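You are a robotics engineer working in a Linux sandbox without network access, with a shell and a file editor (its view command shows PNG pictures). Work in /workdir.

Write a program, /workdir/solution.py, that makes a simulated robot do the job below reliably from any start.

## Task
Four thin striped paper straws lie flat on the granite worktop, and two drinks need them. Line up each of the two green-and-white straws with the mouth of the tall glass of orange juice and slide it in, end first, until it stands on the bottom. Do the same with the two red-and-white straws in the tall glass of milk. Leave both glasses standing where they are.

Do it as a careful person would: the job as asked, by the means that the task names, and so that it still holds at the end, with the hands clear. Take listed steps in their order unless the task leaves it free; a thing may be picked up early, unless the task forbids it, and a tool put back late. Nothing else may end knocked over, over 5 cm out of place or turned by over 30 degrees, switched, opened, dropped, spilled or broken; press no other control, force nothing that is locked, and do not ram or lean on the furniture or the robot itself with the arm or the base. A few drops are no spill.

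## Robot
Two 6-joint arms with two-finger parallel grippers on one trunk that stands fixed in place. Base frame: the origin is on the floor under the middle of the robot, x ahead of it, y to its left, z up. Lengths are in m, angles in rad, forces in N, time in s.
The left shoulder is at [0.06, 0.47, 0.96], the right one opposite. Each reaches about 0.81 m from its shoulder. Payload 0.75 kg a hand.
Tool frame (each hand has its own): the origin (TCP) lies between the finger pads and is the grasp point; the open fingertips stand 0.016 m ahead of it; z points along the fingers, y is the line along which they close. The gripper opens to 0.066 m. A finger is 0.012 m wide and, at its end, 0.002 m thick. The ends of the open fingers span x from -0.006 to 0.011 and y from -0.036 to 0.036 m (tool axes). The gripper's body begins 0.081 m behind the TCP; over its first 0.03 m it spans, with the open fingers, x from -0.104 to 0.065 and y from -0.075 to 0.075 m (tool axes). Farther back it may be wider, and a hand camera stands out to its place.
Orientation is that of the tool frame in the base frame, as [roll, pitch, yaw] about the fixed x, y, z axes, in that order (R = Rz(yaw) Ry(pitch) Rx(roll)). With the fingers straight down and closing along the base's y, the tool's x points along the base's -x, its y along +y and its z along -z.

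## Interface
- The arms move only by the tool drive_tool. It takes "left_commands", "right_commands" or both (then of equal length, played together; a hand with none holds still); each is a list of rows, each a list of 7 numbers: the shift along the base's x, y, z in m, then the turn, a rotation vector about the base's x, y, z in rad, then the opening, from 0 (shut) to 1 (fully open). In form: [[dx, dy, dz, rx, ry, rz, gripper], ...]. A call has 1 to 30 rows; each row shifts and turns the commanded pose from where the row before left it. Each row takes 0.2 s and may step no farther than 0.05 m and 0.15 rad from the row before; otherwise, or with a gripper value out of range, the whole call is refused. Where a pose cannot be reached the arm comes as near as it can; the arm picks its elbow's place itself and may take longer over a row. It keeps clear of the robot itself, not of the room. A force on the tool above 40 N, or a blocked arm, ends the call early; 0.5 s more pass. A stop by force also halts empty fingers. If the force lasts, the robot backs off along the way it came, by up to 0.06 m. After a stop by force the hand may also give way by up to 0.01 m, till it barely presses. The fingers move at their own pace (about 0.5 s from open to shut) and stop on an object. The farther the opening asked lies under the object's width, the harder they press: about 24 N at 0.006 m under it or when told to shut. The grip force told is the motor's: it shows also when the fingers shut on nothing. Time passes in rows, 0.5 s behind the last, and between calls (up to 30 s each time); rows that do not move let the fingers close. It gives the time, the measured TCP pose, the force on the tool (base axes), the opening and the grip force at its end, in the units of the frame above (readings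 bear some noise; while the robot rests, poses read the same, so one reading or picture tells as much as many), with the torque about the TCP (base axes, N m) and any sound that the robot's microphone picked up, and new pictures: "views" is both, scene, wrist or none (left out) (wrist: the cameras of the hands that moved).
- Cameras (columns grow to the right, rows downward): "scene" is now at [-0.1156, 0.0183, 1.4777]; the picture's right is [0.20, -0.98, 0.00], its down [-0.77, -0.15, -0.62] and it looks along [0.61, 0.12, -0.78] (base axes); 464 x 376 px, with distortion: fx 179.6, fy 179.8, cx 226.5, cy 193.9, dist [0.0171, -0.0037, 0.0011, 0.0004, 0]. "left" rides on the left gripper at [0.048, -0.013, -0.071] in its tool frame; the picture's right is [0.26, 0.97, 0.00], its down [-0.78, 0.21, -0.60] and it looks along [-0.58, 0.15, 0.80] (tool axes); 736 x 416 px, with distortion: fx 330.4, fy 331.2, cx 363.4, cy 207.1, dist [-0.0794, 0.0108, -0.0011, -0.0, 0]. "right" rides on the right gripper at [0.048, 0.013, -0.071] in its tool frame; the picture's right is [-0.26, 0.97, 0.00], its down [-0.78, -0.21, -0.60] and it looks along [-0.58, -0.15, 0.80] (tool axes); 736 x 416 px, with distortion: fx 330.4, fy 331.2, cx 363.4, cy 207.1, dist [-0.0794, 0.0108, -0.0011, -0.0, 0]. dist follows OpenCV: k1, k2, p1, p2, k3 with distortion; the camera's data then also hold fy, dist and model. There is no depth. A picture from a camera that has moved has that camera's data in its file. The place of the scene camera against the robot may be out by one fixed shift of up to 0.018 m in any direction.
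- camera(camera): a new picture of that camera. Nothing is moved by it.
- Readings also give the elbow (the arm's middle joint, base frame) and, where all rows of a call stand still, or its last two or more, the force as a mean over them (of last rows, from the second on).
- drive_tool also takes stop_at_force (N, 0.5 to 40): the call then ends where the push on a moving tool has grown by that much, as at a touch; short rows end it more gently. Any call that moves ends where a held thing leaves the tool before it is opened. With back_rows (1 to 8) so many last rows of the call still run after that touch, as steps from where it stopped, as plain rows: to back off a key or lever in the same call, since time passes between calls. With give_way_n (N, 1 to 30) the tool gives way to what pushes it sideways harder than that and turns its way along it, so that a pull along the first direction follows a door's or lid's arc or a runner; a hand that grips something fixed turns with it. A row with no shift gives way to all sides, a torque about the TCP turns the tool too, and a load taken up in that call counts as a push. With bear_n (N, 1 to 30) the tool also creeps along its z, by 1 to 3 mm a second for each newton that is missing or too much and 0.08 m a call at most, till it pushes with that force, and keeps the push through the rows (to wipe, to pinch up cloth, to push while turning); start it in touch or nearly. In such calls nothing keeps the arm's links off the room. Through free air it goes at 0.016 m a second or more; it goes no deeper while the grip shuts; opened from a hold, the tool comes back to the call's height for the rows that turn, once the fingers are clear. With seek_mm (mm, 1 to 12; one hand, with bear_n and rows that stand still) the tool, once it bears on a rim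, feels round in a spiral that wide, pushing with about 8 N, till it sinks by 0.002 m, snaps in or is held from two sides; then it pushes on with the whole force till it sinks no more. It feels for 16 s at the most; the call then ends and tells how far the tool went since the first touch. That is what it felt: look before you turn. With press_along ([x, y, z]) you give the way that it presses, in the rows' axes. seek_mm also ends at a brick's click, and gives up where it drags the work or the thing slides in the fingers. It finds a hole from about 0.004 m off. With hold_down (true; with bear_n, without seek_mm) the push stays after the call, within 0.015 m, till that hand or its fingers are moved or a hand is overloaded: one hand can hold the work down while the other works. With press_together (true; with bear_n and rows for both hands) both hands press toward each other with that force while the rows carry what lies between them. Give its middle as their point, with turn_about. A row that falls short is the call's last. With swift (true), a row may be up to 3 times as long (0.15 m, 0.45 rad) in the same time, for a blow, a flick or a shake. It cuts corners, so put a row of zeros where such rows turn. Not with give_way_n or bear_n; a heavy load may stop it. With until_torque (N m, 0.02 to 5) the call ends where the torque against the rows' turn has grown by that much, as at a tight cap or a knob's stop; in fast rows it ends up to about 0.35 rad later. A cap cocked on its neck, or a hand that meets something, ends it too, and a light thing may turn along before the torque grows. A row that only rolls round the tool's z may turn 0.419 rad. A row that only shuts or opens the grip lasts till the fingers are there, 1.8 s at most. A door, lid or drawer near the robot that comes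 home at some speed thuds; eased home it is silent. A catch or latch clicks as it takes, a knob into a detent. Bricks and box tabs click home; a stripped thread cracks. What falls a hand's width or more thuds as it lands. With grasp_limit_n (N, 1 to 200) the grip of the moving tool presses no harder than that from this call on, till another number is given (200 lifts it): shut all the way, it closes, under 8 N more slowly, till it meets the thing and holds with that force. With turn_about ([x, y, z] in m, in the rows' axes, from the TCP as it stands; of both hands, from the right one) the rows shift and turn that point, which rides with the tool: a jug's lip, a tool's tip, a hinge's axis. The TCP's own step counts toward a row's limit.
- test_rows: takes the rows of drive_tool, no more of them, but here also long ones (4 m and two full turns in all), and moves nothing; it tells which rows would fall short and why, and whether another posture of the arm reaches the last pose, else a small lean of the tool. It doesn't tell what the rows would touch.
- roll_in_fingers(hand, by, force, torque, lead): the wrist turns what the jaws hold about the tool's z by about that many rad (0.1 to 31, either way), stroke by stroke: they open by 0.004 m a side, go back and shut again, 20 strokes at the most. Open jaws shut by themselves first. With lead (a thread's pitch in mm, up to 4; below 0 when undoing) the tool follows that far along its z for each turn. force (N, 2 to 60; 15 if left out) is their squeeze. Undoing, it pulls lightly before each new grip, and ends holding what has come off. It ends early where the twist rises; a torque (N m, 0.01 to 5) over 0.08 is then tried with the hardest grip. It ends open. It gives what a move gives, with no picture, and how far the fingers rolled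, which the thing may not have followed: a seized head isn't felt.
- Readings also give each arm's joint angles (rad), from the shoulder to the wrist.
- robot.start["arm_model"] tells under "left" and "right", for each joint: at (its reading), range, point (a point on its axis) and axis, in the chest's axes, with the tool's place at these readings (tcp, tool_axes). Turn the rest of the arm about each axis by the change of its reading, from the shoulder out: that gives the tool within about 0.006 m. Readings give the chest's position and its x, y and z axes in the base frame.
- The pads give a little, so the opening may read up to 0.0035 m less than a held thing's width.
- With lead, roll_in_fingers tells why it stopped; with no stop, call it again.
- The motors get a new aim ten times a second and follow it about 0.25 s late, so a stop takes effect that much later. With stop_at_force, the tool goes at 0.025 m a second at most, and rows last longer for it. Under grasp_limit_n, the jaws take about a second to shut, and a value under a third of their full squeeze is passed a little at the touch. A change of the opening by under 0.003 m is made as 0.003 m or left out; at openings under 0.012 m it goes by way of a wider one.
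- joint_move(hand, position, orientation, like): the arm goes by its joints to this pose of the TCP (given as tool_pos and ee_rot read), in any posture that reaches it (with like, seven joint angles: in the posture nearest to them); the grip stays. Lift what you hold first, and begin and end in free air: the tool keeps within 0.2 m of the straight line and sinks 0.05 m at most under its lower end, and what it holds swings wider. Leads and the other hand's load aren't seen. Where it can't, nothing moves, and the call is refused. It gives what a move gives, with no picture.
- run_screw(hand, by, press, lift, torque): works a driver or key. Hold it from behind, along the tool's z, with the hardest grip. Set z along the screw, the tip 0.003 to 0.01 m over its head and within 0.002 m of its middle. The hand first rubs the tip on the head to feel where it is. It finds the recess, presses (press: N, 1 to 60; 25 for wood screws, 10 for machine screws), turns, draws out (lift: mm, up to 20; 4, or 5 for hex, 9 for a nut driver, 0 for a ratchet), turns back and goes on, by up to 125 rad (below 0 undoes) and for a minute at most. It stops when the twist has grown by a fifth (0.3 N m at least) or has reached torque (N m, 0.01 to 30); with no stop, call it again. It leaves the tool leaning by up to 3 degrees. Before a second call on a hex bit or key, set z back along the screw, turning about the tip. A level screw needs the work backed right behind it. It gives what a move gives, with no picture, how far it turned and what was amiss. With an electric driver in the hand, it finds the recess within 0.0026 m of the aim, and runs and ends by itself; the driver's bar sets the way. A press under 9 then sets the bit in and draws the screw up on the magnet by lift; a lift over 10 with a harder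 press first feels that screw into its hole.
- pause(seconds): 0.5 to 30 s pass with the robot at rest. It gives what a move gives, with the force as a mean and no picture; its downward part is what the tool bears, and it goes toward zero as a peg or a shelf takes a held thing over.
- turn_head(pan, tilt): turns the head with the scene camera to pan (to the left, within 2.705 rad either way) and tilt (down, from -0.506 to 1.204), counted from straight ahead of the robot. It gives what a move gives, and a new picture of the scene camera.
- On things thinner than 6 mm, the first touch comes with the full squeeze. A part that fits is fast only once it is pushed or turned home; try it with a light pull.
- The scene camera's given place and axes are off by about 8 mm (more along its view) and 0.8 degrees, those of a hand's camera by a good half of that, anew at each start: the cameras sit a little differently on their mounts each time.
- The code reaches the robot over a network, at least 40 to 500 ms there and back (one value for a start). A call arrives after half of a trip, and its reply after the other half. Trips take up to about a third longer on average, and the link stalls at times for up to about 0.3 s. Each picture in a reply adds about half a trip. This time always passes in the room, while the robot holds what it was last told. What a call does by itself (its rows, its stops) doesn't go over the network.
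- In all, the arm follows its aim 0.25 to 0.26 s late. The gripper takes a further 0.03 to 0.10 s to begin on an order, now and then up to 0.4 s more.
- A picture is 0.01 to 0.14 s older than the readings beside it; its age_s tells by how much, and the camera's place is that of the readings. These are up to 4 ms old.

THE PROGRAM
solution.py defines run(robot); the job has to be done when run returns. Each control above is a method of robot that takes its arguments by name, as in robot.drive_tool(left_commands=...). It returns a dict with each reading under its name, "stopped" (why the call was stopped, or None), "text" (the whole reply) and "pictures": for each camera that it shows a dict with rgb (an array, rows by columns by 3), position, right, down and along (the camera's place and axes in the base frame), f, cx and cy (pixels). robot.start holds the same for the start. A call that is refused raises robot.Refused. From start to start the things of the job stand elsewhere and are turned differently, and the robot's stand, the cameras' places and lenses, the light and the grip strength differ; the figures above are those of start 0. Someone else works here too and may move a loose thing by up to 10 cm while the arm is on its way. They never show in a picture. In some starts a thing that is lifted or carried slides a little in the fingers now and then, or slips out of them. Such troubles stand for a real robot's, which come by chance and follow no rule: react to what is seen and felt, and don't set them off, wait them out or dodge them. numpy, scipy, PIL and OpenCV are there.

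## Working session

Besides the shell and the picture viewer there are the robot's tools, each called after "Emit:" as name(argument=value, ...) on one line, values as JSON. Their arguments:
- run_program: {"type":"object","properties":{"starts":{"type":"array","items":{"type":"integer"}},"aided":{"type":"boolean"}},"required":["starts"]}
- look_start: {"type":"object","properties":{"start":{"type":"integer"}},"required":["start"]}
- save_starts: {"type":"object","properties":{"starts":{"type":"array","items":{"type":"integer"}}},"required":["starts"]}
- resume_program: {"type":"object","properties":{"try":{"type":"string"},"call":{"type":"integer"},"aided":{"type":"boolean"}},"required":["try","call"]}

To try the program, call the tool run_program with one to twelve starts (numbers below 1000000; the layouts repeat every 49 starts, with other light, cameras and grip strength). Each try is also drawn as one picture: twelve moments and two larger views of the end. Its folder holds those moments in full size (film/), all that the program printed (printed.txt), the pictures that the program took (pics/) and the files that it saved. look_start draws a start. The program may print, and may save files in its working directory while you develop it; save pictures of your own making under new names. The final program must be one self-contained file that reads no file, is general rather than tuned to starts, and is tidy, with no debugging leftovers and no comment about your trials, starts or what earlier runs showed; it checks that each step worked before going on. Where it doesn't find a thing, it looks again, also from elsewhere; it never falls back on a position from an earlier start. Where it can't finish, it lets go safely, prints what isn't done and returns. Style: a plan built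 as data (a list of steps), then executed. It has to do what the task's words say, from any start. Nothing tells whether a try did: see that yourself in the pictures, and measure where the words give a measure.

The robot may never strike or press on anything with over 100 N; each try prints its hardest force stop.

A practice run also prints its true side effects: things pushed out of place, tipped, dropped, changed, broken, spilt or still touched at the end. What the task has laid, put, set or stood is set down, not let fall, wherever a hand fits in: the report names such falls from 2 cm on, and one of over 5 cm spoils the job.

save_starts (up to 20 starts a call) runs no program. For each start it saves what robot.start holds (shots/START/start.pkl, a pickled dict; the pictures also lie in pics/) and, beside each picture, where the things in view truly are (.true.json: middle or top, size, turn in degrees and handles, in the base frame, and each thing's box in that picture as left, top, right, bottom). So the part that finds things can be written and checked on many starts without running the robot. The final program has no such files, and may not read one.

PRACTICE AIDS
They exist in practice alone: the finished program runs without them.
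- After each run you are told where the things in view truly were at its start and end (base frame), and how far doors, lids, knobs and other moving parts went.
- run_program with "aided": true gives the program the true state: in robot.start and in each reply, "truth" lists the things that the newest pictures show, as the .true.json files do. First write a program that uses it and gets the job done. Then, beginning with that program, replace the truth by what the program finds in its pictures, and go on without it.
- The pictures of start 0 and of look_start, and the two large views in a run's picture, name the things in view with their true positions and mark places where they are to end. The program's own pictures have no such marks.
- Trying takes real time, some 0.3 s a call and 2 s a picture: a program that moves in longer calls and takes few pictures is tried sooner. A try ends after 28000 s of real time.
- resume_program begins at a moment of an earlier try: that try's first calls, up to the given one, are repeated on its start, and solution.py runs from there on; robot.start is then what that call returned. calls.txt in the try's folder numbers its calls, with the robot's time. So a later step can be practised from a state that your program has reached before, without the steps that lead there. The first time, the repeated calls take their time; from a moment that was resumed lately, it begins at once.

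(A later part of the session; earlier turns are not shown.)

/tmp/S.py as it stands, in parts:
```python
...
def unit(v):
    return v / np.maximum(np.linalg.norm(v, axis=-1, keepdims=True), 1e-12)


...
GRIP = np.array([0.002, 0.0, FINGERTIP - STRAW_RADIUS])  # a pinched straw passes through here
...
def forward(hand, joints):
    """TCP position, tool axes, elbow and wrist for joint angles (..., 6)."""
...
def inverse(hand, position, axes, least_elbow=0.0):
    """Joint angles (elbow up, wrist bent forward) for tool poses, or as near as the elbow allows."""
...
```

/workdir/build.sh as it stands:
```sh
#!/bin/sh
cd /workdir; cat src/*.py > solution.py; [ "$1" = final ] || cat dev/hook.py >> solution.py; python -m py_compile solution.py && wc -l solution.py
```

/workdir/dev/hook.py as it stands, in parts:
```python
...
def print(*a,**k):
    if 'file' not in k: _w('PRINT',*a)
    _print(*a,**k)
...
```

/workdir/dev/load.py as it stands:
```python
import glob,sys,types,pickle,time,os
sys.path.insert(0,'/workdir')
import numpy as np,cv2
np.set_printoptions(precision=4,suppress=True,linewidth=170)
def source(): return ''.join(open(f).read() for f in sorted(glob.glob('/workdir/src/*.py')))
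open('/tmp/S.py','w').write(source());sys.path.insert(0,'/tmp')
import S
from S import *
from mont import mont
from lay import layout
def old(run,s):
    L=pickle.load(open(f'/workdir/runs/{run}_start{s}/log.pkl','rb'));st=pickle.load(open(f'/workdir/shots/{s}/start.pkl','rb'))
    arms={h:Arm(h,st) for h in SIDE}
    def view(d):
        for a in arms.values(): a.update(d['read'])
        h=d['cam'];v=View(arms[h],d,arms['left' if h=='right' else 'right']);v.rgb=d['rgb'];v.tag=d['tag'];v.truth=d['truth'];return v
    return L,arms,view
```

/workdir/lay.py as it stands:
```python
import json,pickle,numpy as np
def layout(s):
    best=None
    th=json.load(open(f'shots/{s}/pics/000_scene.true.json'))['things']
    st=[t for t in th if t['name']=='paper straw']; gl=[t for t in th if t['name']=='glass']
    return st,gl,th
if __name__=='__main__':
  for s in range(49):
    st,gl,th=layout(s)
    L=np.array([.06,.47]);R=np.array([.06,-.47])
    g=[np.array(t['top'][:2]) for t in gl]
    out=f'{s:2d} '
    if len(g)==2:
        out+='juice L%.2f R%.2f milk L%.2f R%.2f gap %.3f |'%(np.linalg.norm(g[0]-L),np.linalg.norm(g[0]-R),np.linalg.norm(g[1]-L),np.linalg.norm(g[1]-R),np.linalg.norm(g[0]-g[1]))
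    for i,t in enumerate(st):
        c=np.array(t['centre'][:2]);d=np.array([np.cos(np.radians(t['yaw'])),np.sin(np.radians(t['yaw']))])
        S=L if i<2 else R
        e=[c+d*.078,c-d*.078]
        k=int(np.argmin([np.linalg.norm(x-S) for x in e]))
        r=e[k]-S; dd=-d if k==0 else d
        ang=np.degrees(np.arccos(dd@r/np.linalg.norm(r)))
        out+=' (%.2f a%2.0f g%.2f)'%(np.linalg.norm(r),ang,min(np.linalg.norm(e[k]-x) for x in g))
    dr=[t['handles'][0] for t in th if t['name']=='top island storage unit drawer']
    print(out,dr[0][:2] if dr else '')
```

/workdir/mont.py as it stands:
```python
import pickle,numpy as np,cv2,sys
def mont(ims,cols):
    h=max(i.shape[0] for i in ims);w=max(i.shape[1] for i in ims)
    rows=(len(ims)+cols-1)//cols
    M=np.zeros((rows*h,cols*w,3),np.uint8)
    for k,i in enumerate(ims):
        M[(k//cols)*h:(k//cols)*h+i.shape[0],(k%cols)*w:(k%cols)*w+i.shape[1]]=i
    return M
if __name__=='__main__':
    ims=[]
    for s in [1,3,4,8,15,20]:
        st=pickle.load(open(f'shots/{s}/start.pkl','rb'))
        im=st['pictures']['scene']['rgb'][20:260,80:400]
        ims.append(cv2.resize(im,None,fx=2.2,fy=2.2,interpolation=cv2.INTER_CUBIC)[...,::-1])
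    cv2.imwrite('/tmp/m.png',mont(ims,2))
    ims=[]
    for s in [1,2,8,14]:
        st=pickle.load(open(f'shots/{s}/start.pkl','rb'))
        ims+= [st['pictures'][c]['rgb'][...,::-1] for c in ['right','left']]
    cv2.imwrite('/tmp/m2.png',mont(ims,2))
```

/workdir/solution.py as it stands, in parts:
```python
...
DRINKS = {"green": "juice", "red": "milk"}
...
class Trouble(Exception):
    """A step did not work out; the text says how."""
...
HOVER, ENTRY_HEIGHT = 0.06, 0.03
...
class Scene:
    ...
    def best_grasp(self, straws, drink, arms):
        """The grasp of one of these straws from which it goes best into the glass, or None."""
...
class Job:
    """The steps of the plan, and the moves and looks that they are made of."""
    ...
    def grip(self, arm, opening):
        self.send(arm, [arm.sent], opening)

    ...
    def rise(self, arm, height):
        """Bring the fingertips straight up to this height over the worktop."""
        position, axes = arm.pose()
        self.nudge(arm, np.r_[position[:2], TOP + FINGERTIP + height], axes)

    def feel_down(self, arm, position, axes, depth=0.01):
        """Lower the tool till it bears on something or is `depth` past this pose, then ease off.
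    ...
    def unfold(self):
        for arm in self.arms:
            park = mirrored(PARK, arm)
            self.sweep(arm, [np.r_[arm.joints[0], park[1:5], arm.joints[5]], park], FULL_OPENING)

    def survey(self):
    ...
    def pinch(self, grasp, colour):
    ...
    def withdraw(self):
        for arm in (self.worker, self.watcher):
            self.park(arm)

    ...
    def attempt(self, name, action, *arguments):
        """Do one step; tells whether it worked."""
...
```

```bash
cd /workdir/dev; cat > t40.py <<'EOF'
import pickle,sys,glob,numpy as np,collections
for d in sorted(glob.glob('/workdir/runs/%s_start*'%sys.argv[1])):
    EV,_=pickle.load(open(d+'/log.pkl','rb'));last=[None,None];prev=None;G=collections.defaultdict(list)
    for i,(n,kw,r) in enumerate(EV):
        if 't' not in r: prev=None;continue
        if n=='drive_tool' and 'left_commands' in kw:
            h='left';R=np.array(kw[h+'_commands']);g=round(R[-1,-1]*66,1)
            if prev and abs(R[:,:6]).max()==0 and last[-1]!=g and g<30:
                G[('table' if r['left_tool_pos'][2]<.95 else 'air',last[-2],last[-1],g)].append((r['t']-prev['t'],prev[h+'_opening']*1e3,prev[h+'_grasp_force'],r[h+'_opening']*1e3,r[h+'_grasp_force'],i))
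            if last[-1]!=g: last=last[-1:]+[g]
        prev=r
    print(d[-11:])
    for k,X in sorted(G.items(),key=str):
        X=np.array(X);med=np.median(X[:,0])
        if len(X)<10: continue
        print('  ',k,len(X),'med %.1f'%med,'res',np.percentile(X[:,3],[0,50,100]).round(1),' | '.join('%.1fs %.1f/%.1f>%.1f/%.1f #%d'%tuple(x) for x in X if x[0]>med+.35 or x[4]>6))
EOF
python t40.py 031
```

```text
031_start13
   ('air', np.float64(13.0), np.float64(5.6), np.float64(13.0)) 50 med 1.0 res [12.5 13.  13.4] 1.4s 5.7/0.0>12.8/0.1 #162
   ('air', np.float64(13.0), np.float64(5.6), np.float64(26.0)) 49 med 1.0 res [25.5 26.  26.4] 
   ('air', np.float64(26.0), np.float64(13.0), np.float64(5.6)) 50 med 1.0 res [4.6 5.9 6.6] 1.4s 13.0/0.0>5.9/0.1 #91 | 1.4s 13.0/0.1>5.9/0.1 #191
   ('air', np.float64(5.6), np.float64(13.0), np.float64(5.6)) 50 med 0.9 res [4.6 5.8 6.6] 1.4s 13.2/0.2>6.4/0.0 #133
   ('air', np.float64(5.6), np.float64(26.0), np.float64(13.0)) 49 med 1.0 res [12.5 13.  13.4] 1.4s 26.4/0.1>13.4/0.1 #265
   ('table', np.float64(13.0), np.float64(5.6), np.float64(13.0)) 60 med 1.0 res [11.9 12.8 13.4] 
   ('table', np.float64(13.0), np.float64(5.6), np.float64(26.0)) 50 med 1.0 res [24.6 25.7 26.4] 1.4s 6.2/0.8>25.7/0.0 #393
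   ('table', np.float64(26.0), np.float64(13.0), np.float64(5.6)) 60 med 1.0 res [4.6 5.9 7.5] 
   ('table', np.float64(5.6), np.float64(13.0), np.float64(5.6)) 60 med 1.0 res [4.4 6.2 7.3] 
   ('table', np.float64(5.6), np.float64(26.0), np.float64(13.0)) 60 med 1.0 res [12.5 13.2 14.7] 
031_start15
   ('air', np.float64(13.0), np.float64(5.6), np.float64(13.0)) 50 med 1.2 res [12.5 13.  13.5] 2.0s 5.9/0.1>12.7/0.0 #87
   ('air', np.float64(13.0), np.float64(5.6), np.float64(26.0)) 49 med 1.2 res [25.5 26.  26.5] 1.6s 4.9/0.1>25.9/0.1 #174 | 1.7s 4.7/0.1>25.7/0.1 #274
   ('air', np.float64(26.0), np.float64(13.0), np.float64(5.6)) 50 med 1.2 res [4.7 5.9 6.5] 1.6s 12.7/0.0>5.6/0.1 #141
   ('air', np.float64(5.6), np.float64(13.0), np.float64(5.6)) 50 med 1.2 res [4.7 5.9 6.5] 
   ('air', np.float64(5.6), np.float64(26.0), np.float64(13.0)) 49 med 1.2 res [12.5 13.  13.5] 
   ('table', np.float64(13.0), np.float64(5.6), np.float64(13.0)) 60 med 1.2 res [12.5 12.9 13.5] 2.0s 5.5/1.6>13.0/0.0 #292 | 2.0s 7.0/2.1>13.3/0.0 #333 | 2.0s 5.6/0.1>12.6/0.0 #358 | 2.0s 7.0/3.1>13.0/0.1 #374 | 2.1s 5.5/2.4>12.6/0.1 #415 | 2.0s 5.5/2.6>12.7/0.1 #456 | 2.0s 6.9/2.4>13.0/0.2 #499 | 2.1s 6.4/3.3>13.3/0.0 #540 | 2.0s 6.2/2.3>12.7/0.1 #581 | 2.1s 6.2/1.9>12.6/0.1 #622 | 2.0s 6.6/1.0>13.4/0.1 #663
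   ('table', np.float64(13.0), np.float64(5.6), np.float64(26.0)) 50 med 1.2 res [25.5 26.  26.5] 2.1s 6.4/0.0>26.4/0.1 #396
   ('table', np.float64(26.0), np.float64(13.0), np.float64(5.6)) 60 med 1.2 res [4.6 5.6 7. ] 
   ('table', np.float64(5.6), np.float64(13.0), np.float64(5.6)) 60 med 1.2 res [4.6 5.5 6.5] 
   ('table', np.float64(5.6), np.float64(26.0), np.float64(13.0)) 60 med 1.2 res [12.5 13.3 14.4] 1.6s 26.4/0.1>13.4/0.1 #599 | 1.6s 26.4/0.1>13.4/0.1 #676
031_start16
   ('air', np.float64(13.0), np.float64(5.6), np.float64(13.0)) 50 med 1.0 res [12.4 13.  13.5] 
   ('air', np.float64(13.0), np.float64(5.6), np.float64(26.0)) 49 med 1.0 res [25.6 25.9 26.5] 1.4s 5.2/0.0>26.3/0.1 #129
   ('air', np.float64(26.0), np.float64(13.0), np.float64(5.6)) 50 med 1.0 res [4.7 5.8 6.7] 
   ('air', np.float64(5.6), np.float64(13.0), np.float64(5.6)) 50 med 1.0 res [4.7 5.7 6.7] 
   ('air', np.float64(5.6), np.float64(26.0), np.float64(13.0)) 49 med 1.0 res [12.4 13.  13.5] 
   ('table', np.float64(13.0), np.float64(5.6), np.float64(13.0)) 60 med 0.9 res [12.2 12.8 13.5] 1.4s 6.8/0.7>12.8/0.0 #308 | 1.4s 5.0/0.2>13.0/0.1 #313 | 1.4s 5.8/0.3>12.8/0.1 #318 | 1.4s 5.6/0.3>12.6/0.1 #426 | 1.4s 5.8/0.9>12.8/0.0 #441 | 1.8s 6.5/1.7>13.0/0.0 #562
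   ('table', np.float64(13.0), np.float64(5.6), np.float64(26.0)) 50 med 1.0 res [25.  25.6 26.3] 1.4s 5.6/0.1>25.6/0.2 #310 | 1.4s 5.8/0.8>25.7/0.1 #423 | 1.4s 5.2/0.2>26.3/0.1 #428 | 1.4s 4.7/0.0>25.7/0.1 #438
   ('table', np.float64(26.0), np.float64(13.0), np.float64(5.6)) 60 med 0.9 res [4.7 6.2 7.7] 1.3s 13.3/2.8>5.2/1.5 #586
   ('table', np.float64(5.6), np.float64(13.0), np.float64(5.6)) 60 med 0.9 res [4.7 5.9 7.4] 1.4s 12.4/0.0>5.2/1.3 #630
   ('table', np.float64(5.6), np.float64(26.0), np.float64(13.0)) 60 med 1.0 res [12.4 13.3 14.6] 1.4s 26.5/0.0>14.6/3.7 #617
031_start17
   ('air', np.float64(13.0), np.float64(5.6), np.float64(13.0)) 50 med 1.1 res [12.4 13.  13.6] 
   ('air', np.float64(13.0), np.float64(5.6), np.float64(26.0)) 49 med 1.1 res [25.4 26.  26.4] 
   ('air', np.float64(26.0), np.float64(13.0), np.float64(5.6)) 50 med 1.1 res [4.7 5.9 6.5] 
   ('air', np.float64(5.6), np.float64(13.0), np.float64(5.6)) 50 med 1.1 res [4.7 5.8 6.5] 
   ('air', np.float64(5.6), np.float64(26.0), np.float64(13.0)) 49 med 1.1 res [12.4 13.  13.6] 
   ('table', np.float64(13.0), np.float64(5.6), np.float64(13.0)) 60 med 1.1 res [11.8 12.6 13.3] 
   ('table', np.float64(13.0), np.float64(5.6), np.float64(26.0)) 50 med 1.1 res [24.5 25.4 26.7] 
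   ('table', np.float64(26.0), np.float64(13.0), np.float64(5.6)) 60 med 1.1 res [5.  6.  7.7] 
   ('table', np.float64(5.6), np.float64(13.0), np.float64(5.6)) 60 med 1.1 res [4.7 5.9 7.4] 1.6s 12.7/0.2>5.3/0.0 #553
   ('table', np.float64(5.6), np.float64(26.0), np.float64(13.0)) 60 med 1.1 res [12.4 13.2 14.9] 
```

```bash
cd /workdir/dev; cat > t41.py <<'EOF'
from load import *
out=[]
for d in sorted(sum([glob.glob('/workdir/runs/%s_start*'%r) for r in sys.argv[1:]],[])):
    EV,C=pickle.load(open(d+'/log.pkl','rb'));straw=None
    durs=[EV[i][2]['t']-EV[i-1][2]['t'] for i in range(1,len(EV)) if EV[i][0]=='drive_tool' and 't' in EV[i-1][2] and len(list(EV[i][1].values())[0])==1 and not np.any(list(EV[i][1].values())[0][0][:6])]
    med=np.median(durs)
    for k,c in enumerate(C):
        if c[0]=='sight': straw=c[4];err=c[1][0][4];first=True
        if c[0]=='send' and straw is not None:
            h,n=c[2][:2];kw=EV[n][1]
            if h+'_commands' not in kw: continue
            g=kw[h+'_commands'][-1][-1]*66
            if g<7 and first:
                first=False
                def pose(r):
                    q=inverse(h,np.array(r[h+'_tool_pos']),Rotation.from_euler('xyz',r[h+'_ee_rot']).as_matrix())+err[:6]
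                    p,A,_,_=forward(h,q);return p+err[12:],A
                r0,r1=EV[n-1][2],EV[n][2];(p0,A0),(p1,A1)=pose(r0),pose(r1)
                e=(straw-p0)@A0;u=unit(e[1]-e[0]);m=e[0]+((GRIP-e[0])@u)*u
                out.append((r1['t']-r0['t']-med,d[-11:],n,h[0],m[1]*1e3,np.degrees(u[1]),np.degrees(A0[2,1]),np.degrees(A0[2,0]),((p1-p0)@A0*1e3).round(1),r0[h+'_opening']*1e3,r0[h+'_grasp_force'],r1[h+'_opening']*1e3,r1[h+'_grasp_force']))
out.sort(key=lambda x:-x[0])
for o in out[:18]: print('%.1f %s #%d %s off %.1f yaw %.1f roll %.0f pitch %.0f moved %s %.1f/%.1f>%.1f/%.1f'%o)
print(len(out),np.percentile([abs(o[4]) for o in out],[10,25,50,75,90,100]).round(1))
print('largest offsets')
for o in sorted(out,key=lambda o:-abs(o[4]))[:14]: print('%.1f %s #%d %s off %.1f yaw %.1f roll %.0f pitch %.0f moved %s %.1f/%.1f>%.1f/%.1f'%o)
EOF
python t41.py 028 029 030
```

```text
4.7 /028_start3 #43 l off -0.1 yaw 0.1 roll 0 pitch 0 moved [0.2 1.1 0.3] 13.9/3.2>5.9/0.5
4.7 /028_start4 #98 l off 0.2 yaw -0.0 roll -0 pitch -10 moved [-0.3  0.7  0.2] 12.9/0.0>6.0/0.5
4.6 /028_start3 #238 r off -1.4 yaw -0.1 roll 0 pitch 0 moved [ 0.1 -0.4  0. ] 12.9/0.2>6.1/1.0
4.5 028_start31 #42 l off 1.7 yaw -0.1 roll -0 pitch 0 moved [-0.3  0.1  0.1] 12.9/0.3>5.9/0.4
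0.7 /029_start7 #192 r off 1.9 yaw 0.0 roll -8 pitch -0 moved [-0.   0.6  0.4] 13.2/0.0>4.8/0.1
0.7 030_start13 #213 r off 1.4 yaw 0.5 roll 0 pitch -0 moved [-0.4 -1.1  0. ] 13.0/1.2>5.1/0.1
0.6 030_start16 #42 l off 0.3 yaw -0.2 roll 0 pitch 0 moved [ 0.   0.4 -0. ] 13.9/2.7>5.9/0.1
0.5 030_start15 #43 l off -0.9 yaw -0.1 roll 0 pitch -0 moved [ 0.  -0.8 -0.1] 13.9/3.7>6.5/0.3
0.5 028_start31 #99 l off 0.3 yaw -0.1 roll -15 pitch -0 moved [-0.1  2.   0.3] 12.3/0.2>5.3/0.0
0.2 028_start40 #140 r off 0.5 yaw 0.0 roll 0 pitch 0 moved [-0.1 -0.4 -0. ] 12.9/0.2>5.9/0.9
0.2 /029_start6 #101 l off 1.0 yaw -0.0 roll -8 pitch 0 moved [-0.2  0.5  0.4] 13.5/0.2>5.6/2.8
0.2 /028_start6 #99 l off -0.4 yaw 0.0 roll -8 pitch -0 moved [-0.3  0.5 -1.4] 12.9/0.4>5.9/0.1
0.2 /029_start8 #246 r off 5.8 yaw 0.1 roll -22 pitch -18 moved [ 0.2 -0.6  0.3] 12.6/0.0>5.4/0.1
0.1 /028_start4 #230 r off 0.7 yaw 0.2 roll -0 pitch -0 moved [-0.2 -0.1 -0.1] 12.6/0.3>5.7/0.8
0.1 /029_start6 #194 r off 1.4 yaw 0.1 roll -0 pitch -0 moved [-0.1  0.1 -0.1] 15.5/7.2>5.9/3.8
0.1 030_start17 #201 l off 3.5 yaw -0.0 roll -15 pitch -19 moved [-0.5  0.9  0.7] 12.4/0.0>5.6/1.7
0.1 /029_start9 #155 r off 0.2 yaw 0.1 roll 0 pitch -1 moved [-0.1 -0.   0. ] 14.4/3.2>5.8/3.0
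0.1 /029_start9 #201 r off 0.0 yaw 0.1 roll -0 pitch 0 moved [ 0.   0.1 -0. ] 13.3/0.2>5.6/2.5
108 [0.2 0.5 0.9 1.5 2.4 5.8]
largest offsets
0.2 /029_start8 #246 r off 5.8 yaw 0.1 roll -22 pitch -18 moved [ 0.2 -0.6  0.3] 12.6/0.0>5.4/0.1
-0.1 /029_start8 #193 r off 5.5 yaw 0.1 roll -22 pitch -18 moved [0.5 0.2 0.2] 12.8/0.0>5.8/0.4
0.1 030_start17 #201 l off 3.5 yaw -0.0 roll -15 pitch -19 moved [-0.5  0.9  0.7] 12.4/0.0>5.6/1.7
-0.2 030_start14 #90 l off -3.1 yaw 0.1 roll 0 pitch -20 moved [ 0.2  0.8 -0.1] 14.3/4.1>7.3/3.0
0.0 030_start15 #257 r off 3.0 yaw 0.6 roll 0 pitch -0 moved [-0.2 -0.4  0.1] 13.3/0.3>5.7/3.3
-0.2 030_start12 #100 l off 3.0 yaw -0.2 roll -15 pitch 0 moved [-0.1  0.4  0.1] 13.5/0.0>5.4/0.8
0.0 029_start31 #114 l off 2.9 yaw -0.1 roll -15 pitch 0 moved [0.  0.4 0.8] 12.6/0.0>5.6/1.3
0.0 030_start20 #142 r off -2.9 yaw 0.3 roll -0 pitch -0 moved [ 0.1 -0.1 -0.1] 14.6/3.6>5.6/2.4
0.0 /029_start6 #44 l off -2.8 yaw 0.2 roll 0 pitch 0 moved [0. 0. 0.] 14.9/5.6>6.9/3.9
0.1 /029_start4 #93 l off 2.7 yaw -0.0 roll 0 pitch -10 moved [ 0.3 -0.2 -0.1] 13.8/2.4>6.0/1.8
-0.2 029_start10 #136 r off 2.5 yaw 0.2 roll -0 pitch -0 moved [ 0. -0.  0.] 13.8/1.3>6.1/2.1
-0.2 /028_start3 #105 l off -2.3 yaw 0.0 roll -0 pitch -0 moved [0.1 0.4 0. ] 12.9/1.2>6.3/1.3
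-0.1 /028_start8 #207 r off 2.3 yaw -0.1 roll -21 pitch -18 moved [0.6 0.6 0.8] 12.5/0.1>5.4/0.5
0.0 028_start31 #235 r off 2.1 yaw 0.2 roll -0 pitch -0 moved [ 0.1  0.2 -0.1] 12.9/1.1>6.3/0.6
```

```bash
cd /workdir; cat > dev/exp_grip3.py <<'EOF'

def _series(self,arm):
    p,R=arm.pose();rnd=np.random.default_rng(1)
    for k in range(6):
        for w in [.0056]+[.026,.013,.0056]*4+[.026]:
            self.attempt('x','grip',arm,w)
        self.rise(arm,.012)
        if k<5:
            self.feel_down(arm,p+rnd.uniform(-.002,.002)*R[:,1],R);self.grip(arm,.013)
    self.rise(arm,HOVER+.02)
    raise Trouble('series done')
Job.close_on_straw=_series
def _run(robot):
    job=Job(robot);job.unfold();job.survey()
    for colour in DRINKS:
        for straw in list(job.scene.lying[colour]):
            try:
                job.withdraw()
                g=job.scene.best_grasp([straw],DRINKS[colour],job.arms)
                if g: job.pinch(g,colour)
            except Trouble as t:
                if 'series' not in str(t): print(colour,t)
                job.attempt('r','recover')
EOF
./build.sh; cat dev/exp_grip3.py >> solution.py
```

```text
1595 solution.py
```

Emit:
run_program(starts=[13,15,16,17,7,31], aided=true)

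```text
start 13: the program ran to its end; ended at 614 s after 613 calls; force stops 0; side effects: none; picture: runs/032_start13/film.png
truly, at the start (base frame, m): paper straw middle [0.5, 0.25, 0.903], turned -90.0 degrees; glass top [0.556, 0.076, 0.914], turned -18.0 degrees; paper straw middle [0.383, 0.287, 0.903], turned -130.0 degrees; paper straw middle [0.373, -0.053, 0.903], turned -73.0 degrees; glass top [0.598, -0.079, 0.914], turned 0.0 degrees; paper straw middle [0.57, -0.183, 0.903], turned 17.0 degrees; tall glass middle [0.556, 0.076, 0.975], turned -18.0 degrees; tall glass middle [0.598, -0.079, 0.975], turned 0.0 degrees; top island storage unit drawer middle [0.502, -0.12, 0.78], slid to 0.0 (shut 0.0, open 0.475); top island utensil unit drawer middle [0.502, 0.98, 0.78], slid to 0.0 (shut 0.0, open 0.475)
truly, at the end (base frame, m): paper straw middle [0.505, 0.252, 0.903], turned -91.0 degrees; glass top [0.556, 0.076, 0.914], turned -18.0 degrees; paper straw middle [0.382, 0.288, 0.903], turned -131.0 degrees; paper straw middle [0.372, -0.054, 0.903], turned -73.0 degrees; glass top [0.598, -0.079, 0.914], turned 0.0 degrees; paper straw middle [0.571, -0.185, 0.903], turned 18.0 degrees; tall glass middle [0.598, -0.079, 0.975], turned 0.0 degrees; dial middle [0.61, -0.33, 0.948], turned to 0.0 degrees (shut 0.0, open 355.0); kitchen timer middle [0.61, -0.33, 0.917], turned -80.0 degrees; top island storage unit drawer middle [0.502, -0.12, 0.78], slid to 0.0 (shut 0.0, open 0.475); kitchen scale tare button middle [0.73, -0.329, 0.919], slid to -0.0 (shut 0.0, open 0.002); tall glass middle [0.556, 0.076, 0.975], turned -18.0 degrees; kitchen scale middle [0.82, -0.28, 0.909], turned -94.0 degrees; second island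 storage unit drawer middle [0.502, -0.12, 0.636], slid to 0.0 (shut 0.0, open 0.475); teaspoon middle [0.88, -0.04, 0.907], turned -10.0 degrees
truly, parts that move: top island storage unit drawer slides from 0 (shut) to 475 (open) mm: 0 at the start, 0 to 0 on the way, 0 at the end; top island utensil unit drawer slides from 0 (shut) to 475 (open) mm: 0 at the start, 0 to 0 on the way, 0 at the end; dial turns from 0 (shut) to 355 (open) degrees: 0 at the start, 0 to 0 on the way, 0 at the end; kitchen scale tare button slides from 0 (shut) to 2 (open) mm: -0 at the start, -0 to -0 on the way, -0 at the end; right island crockery cupboard door turns from 0 (shut) to 108 (open) degrees: 0 at the start, 0 to 0 on the way, 0 at the end; peeler swivel turns from -30 (shut) to 30 (open) degrees: 18.7 at the start, 18.7 to 18.7 on the way, 18.7 at the end; second island storage unit drawer slides from 0 (shut) to 475 (open) mm: 0 at the start, 0 to 0 on the way, 0 at the end; third island storage unit drawer slides from 0 (shut) to 475 (open) mm: 0 at the start, 0 to 0 on the way, 0 at the end

start 15: the program ran to its end; ended at 768 s after 612 calls; force stops 0; side effects: none; picture: runs/032_start15/film.png
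truly, at the start (base frame, m): paper straw middle [0.566, 0.113, 0.903], turned -8.0 degrees; glass top [0.485, -0.009, 0.914], turned 16.0 degrees; paper straw middle [0.347, 0.211, 0.903], turned -88.0 degrees; paper straw middle [0.344, -0.083, 0.903], turned 152.0 degrees; glass top [0.664, -0.133, 0.914], turned 168.0 degrees; paper straw middle [0.556, -0.251, 0.903], turned 7.0 degrees; tall glass middle [0.485, -0.009, 0.975], turned 16.0 degrees; top island storage unit drawer middle [0.502, -0.17, 0.78], slid to 0.0 (shut 0.0, open 0.475); tall glass middle [0.664, -0.133, 0.975], turned 168.0 degrees; dial middle [0.61, -0.38, 0.948], turned to 0.0 degrees (shut 0.0, open 355.0); kitchen timer middle [0.61, -0.38, 0.917], turned -80.0 degrees; top island utensil unit drawer middle [0.502, 0.93, 0.78], slid to 0.0 (shut 0.0, open 0.475); mango middle [0.679, 0.952, 0.926], turned -21.0 degrees; carrot middle [0.769, 0.666, 0.914], turned 164.0 degrees
truly, at the end (base frame, m): paper straw middle [0.564, 0.112, 0.903], turned -9.0 degrees; glass top [0.485, -0.009, 0.914], turned 16.0 degrees; paper straw middle [0.349, 0.211, 0.903], turned -88.0 degrees; paper straw middle [0.344, -0.083, 0.903], turned 151.0 degrees; glass top [0.664, -0.133, 0.914], turned 168.0 degrees; paper straw middle [0.557, -0.254, 0.903], turned 6.0 degrees; dial middle [0.61, -0.38, 0.948], turned to 0.0 degrees (shut 0.0, open 355.0); kitchen timer middle [0.61, -0.38, 0.917], turned -80.0 degrees; tall glass middle [0.664, -0.133, 0.975], turned 168.0 degrees; top island storage unit drawer middle [0.502, -0.17, 0.78], slid to 0.0 (shut 0.0, open 0.475); tall glass middle [0.485, -0.009, 0.975], turned 16.0 degrees; kitchen scale middle [0.82, -0.33, 0.909], turned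 -94.0 degrees; second island storage unit drawer middle [0.502, -0.17, 0.636], slid to 0.0 (shut 0.0, open 0.475)
truly, parts that move: top island storage unit drawer slides from 0 (shut) to 475 (open) mm: 0 at the start, 0 to 0 on the way, 0 at the end; dial turns from 0 (shut) to 355 (open) degrees: 0 at the start, 0 to 0 on the way, 0 at the end; top island utensil unit drawer slides from 0 (shut) to 475 (open) mm: 0 at the start, 0 to 0 on the way, 0 at the end; kitchen scale tare button slides from 0 (shut) to 2 (open) mm: -0 at the start, -0 to -0 on the way, -0 at the end; right island crockery cupboard door turns from 0 (shut) to 108 (open) degrees: 0 at the start, 0 to 0 on the way, 0 at the end; peeler swivel turns from -30 (shut) to 30 (open) degrees: 18.7 at the start, 18.7 to 18.7 on the way, 18.7 at the end; second island storage unit drawer slides from 0 (shut) to 475 (open) mm: 0 at the start, 0 to 0 on the way, 0 at the end; third island storage unit drawer slides from 0 (shut) to 475 (open) mm: 0 at the start, 0 to 0 on the way, 0 at the end

start 16: the program ran to its end; ended at 620 s after 615 calls; force stops 0; side effects: none; picture: runs/032_start16/film.png
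truly, at the start (base frame, m): paper straw middle [0.431, 0.321, 0.903], turned -70.0 degrees; glass top [0.574, 0.208, 0.914], turned 53.0 degrees; paper straw middle [0.328, 0.253, 0.903], turned -90.0 degrees; paper straw middle [0.348, -0.186, 0.903], turned 175.0 degrees; glass top [0.625, -0.025, 0.914], turned -139.0 degrees; paper straw middle [0.429, -0.263, 0.903], turned -3.0 degrees; tall glass middle [0.574, 0.208, 0.975], turned 53.0 degrees; tall glass middle [0.625, -0.025, 0.975], turned -139.0 degrees; top island storage unit drawer middle [0.502, -0.12, 0.78], slid to 0.0 (shut 0.0, open 0.475); dial middle [0.61, -0.33, 0.948], turned to 0.0 degrees (shut 0.0, open 355.0); kitchen timer middle [0.61, -0.33, 0.917], turned -80.0 degrees
truly, at the end (base frame, m): paper straw middle [0.43, 0.321, 0.903], turned -69.0 degrees; glass top [0.574, 0.208, 0.914], turned 53.0 degrees; paper straw middle [0.328, 0.253, 0.903], turned -90.0 degrees; paper straw middle [0.348, -0.19, 0.903], turned 175.0 degrees; glass top [0.625, -0.025, 0.914], turned -139.0 degrees; paper straw middle [0.429, -0.263, 0.903], turned -3.0 degrees; dial middle [0.61, -0.33, 0.948], turned to 0.0 degrees (shut 0.0, open 355.0); kitchen timer middle [0.61, -0.33, 0.917], turned -80.0 degrees; top island storage unit drawer middle [0.502, -0.12, 0.78], slid to 0.0 (shut 0.0, open 0.475); tall glass middle [0.625, -0.025, 0.975], turned -139.0 degrees; kitchen scale middle [0.82, -0.28, 0.909], turned -94.0 degrees; second island storage unit drawer middle [0.502, -0.12, 0.636], slid to 0.0 (shut 0.0, open 0.475)
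truly, parts that move: top island storage unit drawer slides from 0 (shut) to 475 (open) mm: 0 at the start, 0 to 0 on the way, 0 at the end; dial turns from 0 (shut) to 355 (open) degrees: 0 at the start, 0 to 0 on the way, 0 at the end; kitchen scale tare button slides from 0 (shut) to 2 (open) mm: -0 at the start, -0 to -0 on the way, -0 at the end; right island crockery cupboard door turns from 0 (shut) to 108 (open) degrees: 0 at the start, 0 to 0 on the way, 0 at the end; second island storage unit drawer slides from 0 (shut) to 475 (open) mm: 0 at the start, 0 to 0 on the way, 0 at the end

start 17: the program ran to its end; ended at 727 s after 622 calls; force stops 0; side effects: none; picture: runs/032_start17/film.png
truly, at the start (base frame, m): paper straw middle [0.469, 0.192, 0.903], turned -92.0 degrees; glass top [0.562, 0.135, 0.914], turned 65.0 degrees; paper straw middle [0.417, 0.289, 0.903], turned -103.0 degrees; paper straw middle [0.381, 0.001, 0.903], turned 100.0 degrees; glass top [0.474, -0.077, 0.914], turned 43.0 degrees; paper straw middle [0.51, -0.307, 0.903], turned -82.0 degrees; tall glass middle [0.474, -0.077, 0.975], turned 43.0 degrees; tall glass middle [0.562, 0.135, 0.975], turned 65.0 degrees; top island storage unit drawer middle [0.502, -0.12, 0.78], slid to 0.0 (shut 0.0, open 0.475); dial middle [0.61, -0.33, 0.948], turned to 0.0 degrees (shut 0.0, open 355.0); kitchen timer middle [0.61, -0.33, 0.917], turned -80.0 degrees
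truly, at the end (base frame, m): paper straw middle [0.469, 0.192, 0.903], turned -92.0 degrees; paper straw middle [0.417, 0.288, 0.903], turned -104.0 degrees; paper straw middle [0.382, 0.001, 0.903], turned 100.0 degrees; glass top [0.474, -0.077, 0.914], turned 43.0 degrees; paper straw middle [0.508, -0.308, 0.903], turned -83.0 degrees; tall glass middle [0.474, -0.077, 0.975], turned 43.0 degrees; tall glass middle [0.562, 0.135, 0.975], turned 65.0 degrees; top island storage unit drawer middle [0.502, -0.12, 0.78], slid to 0.0 (shut 0.0, open 0.475); second island storage unit drawer middle [0.502, -0.12, 0.636], slid to 0.0 (shut 0.0, open 0.475)
truly, parts that move: top island storage unit drawer slides from 0 (shut) to 475 (open) mm: 0 at the start, 0 to 0 on the way, 0 at the end; dial turns from 0 (shut) to 355 (open) degrees: 0 at the start, 0 to 0 on the way, 0 at the end; kitchen scale tare button slides from 0 (shut) to 2 (open) mm: -0 at the start, -0 to -0 on the way, -0 at the end; second island storage unit drawer slides from 0 (shut) to 475 (open) mm: 0 at the start, 0 to 0 on the way, 0 at the end; third island storage unit drawer slides from 0 (shut) to 475 (open) mm: 0 at the start, 0 to 0 on the way, 0 at the end

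start 7: the program ran to its end; ended at 597 s after 599 calls; force stops 0; side effects: none; picture: runs/032_start7/film.png
truly, at the start (base frame, m): paper straw middle [0.429, 0.18, 0.903], turned -178.0 degrees; glass top [0.588, 0.021, 0.914], turned -62.0 degrees; paper straw middle [0.358, 0.103, 0.903], turned 13.0 degrees; paper straw middle [0.387, -0.214, 0.903], turned -43.0 degrees; glass top [0.651, -0.082, 0.914], turned 148.0 degrees; paper straw middle [0.633, -0.241, 0.903], turned 81.0 degrees; tall glass middle [0.588, 0.021, 0.975], turned -62.0 degrees; top island storage unit drawer middle [0.502, -0.22, 0.78], slid to 0.0 (shut 0.0, open 0.475); tall glass middle [0.651, -0.082, 0.975], turned 148.0 degrees; dial middle [0.61, -0.43, 0.948], turned to 0.0 degrees (shut 0.0, open 355.0); kitchen timer middle [0.61, -0.43, 0.917], turned -80.0 degrees
truly, at the end (base frame, m): paper straw middle [0.429, 0.182, 0.903], turned -177.0 degrees; glass top [0.588, 0.021, 0.914], turned -62.0 degrees; paper straw middle [0.357, 0.106, 0.903], turned 13.0 degrees; paper straw middle [0.385, -0.216, 0.903], turned -43.0 degrees; glass top [0.651, -0.082, 0.914], turned 148.0 degrees; paper straw middle [0.638, -0.242, 0.903], turned 82.0 degrees; dial middle [0.61, -0.43, 0.948], turned to 0.0 degrees (shut 0.0, open 355.0); kitchen timer middle [0.61, -0.43, 0.917], turned -80.0 degrees; kitchen scale tare button middle [0.73, -0.429, 0.919], slid to -0.0 (shut 0.0, open 0.002); kitchen scale middle [0.82, -0.38, 0.909], turned -94.0 degrees; tall glass middle [0.651, -0.082, 0.975], turned 148.0 degrees; top island storage unit drawer middle [0.502, -0.22, 0.78], slid to 0.0 (shut 0.0, open 0.475); teaspoon middle [0.88, -0.14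, 0.907], turned -10.0 degrees; tall glass middle [0.588, 0.021, 0.975], turned -62.0 degrees; second island storage unit drawer middle [0.502, -0.22, 0.636], slid to 0.0 (shut 0.0, open 0.475); vegetable peeler middle [0.757, 0.06, 0.943], turned -150.0 degrees
truly, parts that move: top island storage unit drawer slides from 0 (shut) to 475 (open) mm: 0 at the start, 0 to 0 on the way, 0 at the end; dial turns from 0 (shut) to 355 (open) degrees: 0 at the start, 0 to 0 on the way, 0 at the end; kitchen scale tare button slides from 0 (shut) to 2 (open) mm: -0 at the start, -0 to -0 on the way, -0 at the end; right island crockery cupboard door turns from 0 (shut) to 108 (open) degrees: 0 at the start, 0 to 0 on the way, 0 at the end; second island storage unit drawer slides from 0 (shut) to 475 (open) mm: 0 at the start, 0 to 0 on the way, 0 at the end

start 31: the program ran to its end; ended at 635 s after 601 calls; force stops 0; side effects: none; picture: runs/032_start31/film.png
truly, at the start (base frame, m): paper straw middle [0.511, 0.231, 0.903], turned 114.0 degrees; glass top [0.675, 0.147, 0.914], turned 27.0 degrees; paper straw middle [0.515, 0.057, 0.903], turned 39.0 degrees; paper straw middle [0.46, -0.119, 0.903], turned -38.0 degrees; glass top [0.658, -0.026, 0.914], turned -91.0 degrees; paper straw middle [0.596, -0.235, 0.903], turned 11.0 degrees; tall glass middle [0.675, 0.147, 0.975], turned 27.0 degrees; tall glass middle [0.658, -0.026, 0.975], turned -91.0 degrees
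truly, at the end (base frame, m): paper straw middle [0.508, 0.23, 0.903], turned 114.0 degrees; glass top [0.675, 0.147, 0.914], turned 27.0 degrees; paper straw middle [0.527, 0.043, 0.903], turned 38.0 degrees; paper straw middle [0.461, -0.119, 0.903], turned -38.0 degrees; glass top [0.658, -0.026, 0.914], turned -91.0 degrees; paper straw middle [0.597, -0.239, 0.903], turned 10.0 degrees; dial middle [0.71, -0.33, 0.948], turned to 0.0 degrees (shut 0.0, open 355.0); kitchen timer middle [0.71, -0.33, 0.917], turned -80.0 degrees; tall glass middle [0.658, -0.026, 0.975], turned -91.0 degrees; top island storage unit drawer middle [0.602, -0.12, 0.78], slid to 0.0 (shut 0.0, open 0.475); kitchen scale tare button middle [0.83, -0.329, 0.919], slid to -0.0 (shut 0.0, open 0.002); second island storage unit drawer middle [0.602, -0.12, 0.636], slid to 0.0 (shut 0.0, open 0.475); kitchen scale middle [0.92, -0.28, 0.909], turned -94.0 degrees; tall glass middle [0.675, 0.147, 0.975], turned 27.0 degrees
truly, parts that move: dial turns from 0 (shut) to 355 (open) degrees: 0 at the start, 0 to 0 on the way, 0 at the end; right island crockery cupboard door turns from 0 (shut) to 108 (open) degrees: 0 at the start, 0 to 0 on the way, 0 at the end; top island storage unit drawer slides from 0 (shut) to 475 (open) mm: 0 at the start, 0 to 0 on the way, 0 at the end; second island storage unit drawer slides from 0 (shut) to 475 (open) mm: 0 at the start, 0 to 0 on the way, 0 at the end; kitchen scale tare button slides from 0 (shut) to 2 (open) mm: -0 at the start, -0 to -0 on the way, -0 at the end; third island storage unit drawer slides from 0 (shut) to 475 (open) mm: 0 at the start, 0 to 0 on the way, 0 at the end
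```

```bash
cd /workdir/dev; cat > t42.py <<'EOF'
import pickle,sys,glob,numpy as np,collections
for d in sorted(glob.glob('/workdir/runs/%s_start*'%sys.argv[1])):
    EV,_=pickle.load(open(d+'/log.pkl','rb'));last={};prev=None;X=[];tag='F'
    for i,(n,kw,r) in enumerate(EV):
        if 't' not in r: prev=None;tag='F';continue
        if n=='drive_tool':
            h=[k for k in kw if k.endswith('commands')][0].split('_')[0];R=np.array(kw[h+'_commands']);g=round(R[-1,-1]*66,1)
            if abs(R[:,:6]).max()>0 and tag=='-': tag='M'
            if prev and abs(R[:,:6]).max()==0 and last.get(h)!=g and g<7:
                X.append((tag,i,r['t']-prev['t'],prev[h+'_opening']*1e3,prev[h+'_grasp_force'],r[h+'_opening']*1e3,r[h+'_grasp_force']));tag='-'
            last[h]=g
        prev=r
    med=np.median([x[2] for x in X])
    print(d[-11:],collections.Counter(x[0] for x in X),'med %.1f'%med,' | '.join('%s#%d %.1fs %.1f/%.1f>%.1f/%.1f'%x for x in X if x[2]>med+.35 or x[6]>6 or x[5]<5.1))
EOF
python t42.py 032
```

```text
032_start13 Counter({'-': 96, 'M': 20, 'F': 4}) med 1.0 -#55 1.0s 14.5/4.3>7.7/6.3 | -#294 1.4s 13.2/0.1>6.6/0.0 | -#463 0.8s 13.4/0.1>4.8/0.0
032_start15 Counter({'-': 96, 'M': 20, 'F': 4}) med 1.2 -#288 1.2s 13.4/0.1>4.9/0.7
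032_start16 Counter({'-': 96, 'M': 20, 'F': 4}) med 0.9 -#54 1.3s 13.5/1.0>5.6/1.5 | -#335 0.8s 14.0/3.6>7.7/6.4
032_start17 Counter({'-': 96, 'M': 20, 'F': 4}) med 1.1 
032_start31 Counter({'-': 96, 'M': 20, 'F': 4}) med 1.0 -#200 5.6s 12.9/0.2>5.9/0.1 | -#203 4.8s 12.9/0.0>5.9/0.0 | -#206 5.6s 12.9/0.1>5.9/0.0 | -#304 1.0s 12.6/0.1>4.9/0.1
/032_start7 Counter({'-': 96, 'M': 20, 'F': 4}) med 0.9 F#189 1.3s 13.8/1.8>6.0/0.0 | -#285 0.9s 13.2/0.0>4.8/0.5 | -#406 0.9s 13.2/0.1>4.5/0.0 | -#507 1.0s 13.5/0.0>4.8/0.1 | -#513 0.8s 13.5/0.1>4.8/0.0 | -#534 1.2s 13.5/0.0>4.8/0.0 | -#590 0.9s 13.2/0.1>4.8/0.7
```

```bash
cd /workdir/dev; python - <<'EOF'
import pickle,numpy as np
for run,ns,h in (('030_start17',range(246,254),'left'),('030_start13',range(211,215),'right'),('030_start15',range(41,45),'left'),('030_start16',range(40,44),'left'),('029_start7',range(190,194),'right'),('028_start31',range(97,101),'left'),('028_start3',range(161,165),'left')):
    EV,_=pickle.load(open('/workdir/runs/%s/log.pkl'%run,'rb'));print(run)
    for n in ns:
        name,kw,r=EV[n];R=np.array(list(kw.values())[0])
        print('  ',n,r['t'],len(R),'dz %.1f g %.1f'%(R[:,2].sum()*1e3,R[-1,-1]*66),r[h+'_tool_pos'],r[h+'_ee_rot'],r[h+'_contact_force'],r[h+'_opening'],r[h+'_grasp_force'],[l for l in r['text'].split('\n') if not l.startswith(('t:','left_','right_','chest','head','left joints','right joints'))])
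print(EV[n][2].keys())
EOF
```

```text
030_start17
   246 351.3 1 dz 8.3 g 26.0 [0.3698, 0.0819, 0.9186] [-3.082, 0.019, 1.749] [-5.1, 7.6, 2.2] 0.0257 0.0 []
   247 352.5 1 dz 0.0 g 13.0 [0.3682, 0.0813, 0.9185] [-3.079, 0.019, 1.742] [3.9, -6.3, 12.0] 0.0133 1.5 []
   248 353.4 1 dz 0.0 g 5.6 [0.3677, 0.0809, 0.9185] [-3.079, 0.019, 1.742] [2.2, -2.7, 8.6] 0.0071 1.6 []
   249 354.6 1 dz 0.0 g 13.0 [0.3689, 0.081, 0.9187] [-3.084, 0.019, 1.74] [-1.2, 1.0, 6.5] 0.013 0.0 []
   250 355.5 1 dz 0.0 g 5.6 [0.3675, 0.0805, 0.9183] [-3.081, 0.019, 1.74] [1.1, -4.0, 10.4] 0.0047 16.8 []
   251 356.6 2 dz 45.0 g 5.6 [0.3678, 0.0808, 0.9385] [-3.079, 0.012, 1.735] [-1.7, 3.0, -7.9] 0.0053 0.0 []
   252 357.6 1 dz 0.0 g 5.6 [0.3679, 0.081, 0.9398] [-3.08, 0.014, 1.735] [-1.6, 1.3, -8.9] 0.0053 0.0 []
   253 358.5 1 dz 0.0 g 5.6 [0.3681, 0.0809, 0.9403] [-3.08, 0.014, 1.735] [-0.8, 1.3, -8.3] 0.0053 0.0 []
030_start13
   211 281.9 1 dz 7.0 g 26.0 [0.4974, -0.21, 0.9165] [3.12, -0.032, -2.889] [-16.0, -9.5, 0.1] 0.0257 0.1 []
   212 282.8 1 dz 0.0 g 13.0 [0.4976, -0.2106, 0.9164] [3.12, -0.032, -2.891] [5.6, 3.6, 9.6] 0.013 1.2 []
   213 284.5 1 dz 0.0 g 5.6 [0.4983, -0.2115, 0.9164] [3.119, -0.032, -2.892] [0.2, 0.4, 8.9] 0.0051 0.1 []
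   214 285.3 1 dz 0.0 g 13.0 [0.4973, -0.2089, 0.9167] [3.119, -0.03, -2.889] [-9.0, -5.7, 2.4] 0.0128 0.1 []
030_start15
   41 85.1 1 dz 7.0 g 26.0 [0.3496, 0.131, 0.9167] [-3.114, -0.012, -1.524] [-7.4, 7.0, 2.0] 0.026 0.2 []
   42 86.3 1 dz 0.0 g 13.0 [0.3478, 0.1311, 0.9168] [-3.121, -0.009, -1.524] [-4.1, 3.3, 7.8] 0.0139 3.7 []
   43 88.0 1 dz 0.0 g 5.6 [0.3486, 0.1311, 0.9169] [-3.115, -0.007, -1.524] [-6.8, 8.3, 4.6] 0.0065 0.3 []
   44 90.0 1 dz 0.0 g 13.0 [0.3483, 0.1309, 0.917] [-3.117, -0.009, -1.522] [-4.6, 3.7, -3.2] 0.0134 0.1 []
030_start16
   40 73.7 1 dz 7.0 g 26.0 [0.3274, 0.1781, 0.9153] [-3.138, 0.009, -1.534] [-5.8, 4.6, 3.8] 0.0263 0.9 []
   41 74.7 1 dz 0.0 g 13.0 [0.3276, 0.1781, 0.9151] [-3.138, 0.011, -1.531] [-0.1, 0.3, 8.3] 0.0139 2.7 []
   42 76.3 1 dz 0.0 g 5.6 [0.3272, 0.1781, 0.9151] [-3.14, 0.011, -1.531] [-1.0, 1.1, 8.9] 0.0059 0.1 []
   43 77.3 1 dz 0.0 g 13.0 [0.3262, 0.1782, 0.9151] [3.14, 0.012, -1.531] [-2.0, 0.3, 9.6] 0.0124 0.1 []
029_start7
   190 258.5 1 dz -3.5 g 13.0 [0.6208, -0.3193, 0.9166] [-2.998, -0.056, -1.651] [20.8, 6.2, 19.0] 0.0135 0.8 []
   191 259.3 1 dz 4.7 g 13.0 [0.6205, -0.3192, 0.9168] [-3.0, -0.054, -1.651] [-27.1, -7.9, -0.9] 0.0132 0.0 []
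   192 261.0 1 dz 0.0 g 5.6 [0.62, -0.3191, 0.9164] [-3.006, -0.057, -1.651] [-14.4, -4.8, 2.7] 0.0048 0.1 []
   193 261.8 1 dz 0.0 g 13.0 [0.6207, -0.3193, 0.9171] [-3.004, -0.06, -1.651] [-26.7, -9.0, -1.1] 0.0126 0.1 []
028_start31
   97 147.5 1 dz -4.0 g 13.0 [0.4523, 0.0114, 0.918] [-2.875, -0.001, -2.425] [11.5, -13.5, 19.8] 0.0126 0.0 []
   98 148.3 1 dz 7.1 g 13.0 [0.4516, 0.012, 0.9183] [-2.878, -0.002, -2.424] [-7.4, 7.7, 4.9] 0.0123 0.2 []
   99 149.8 1 dz 0.0 g 5.6 [0.4505, 0.0135, 0.9175] [-2.89, -0.001, -2.429] [-9.8, 12.4, 4.7] 0.0053 0.0 []
   100 150.8 1 dz 0.0 g 13.0 [0.4513, 0.012, 0.9182] [-2.882, -0.004, -2.434] [8.4, -10.4, 11.4] 0.0123 0.0 []
028_start3
   161 237.4 1 dz 4.1 g 26.0 [0.3495, 0.0494, 0.9139] [3.086, -0.026, 1.367] [-4.2, 7.1, 5.3] 0.026 0.3 []
   162 238.5 1 dz 0.0 g 13.0 [0.3473, 0.0496, 0.914] [3.091, -0.029, 1.365] [-5.4, 6.8, 7.2] 0.0135 1.3 []
   163 240.2 1 dz 0.0 g 5.6 [0.3469, 0.0495, 0.914] [3.095, -0.028, 1.365] [4.9, -7.8, 3.6] 0.0055 2.2 ['stopped in row 1 (left hand): the held thing left the tool; the commanded pose is now the measured one']
   164 241.3 1 dz 0.0 g 26.0 [0.3471, 0.0497, 0.914] [3.093, -0.028, 1.367] [-2.2, 1.6, -0.7] 0.0256 0.1 []
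dict_keys(['stopped', 'text', 't', 'left_tool_pos', 'left_ee_rot', 'left_contact_force', 'left_mean force', 'left_wrist_torque', 'left_opening', 'left_grasp_force', 'left_joint angles', 'left_elbow', 'right_tool_pos', 'right_ee_rot', 'right_contact_force', 'right_mean force', 'right_wrist_torque', 'right_opening', 'right_grasp_force', 'right_joint angles', 'right_elbow', "left joints allow a turn about the tool's z of", 'chest position', 'chest axes', 'head pan, tilt', 'truth', 'pictures'])
```

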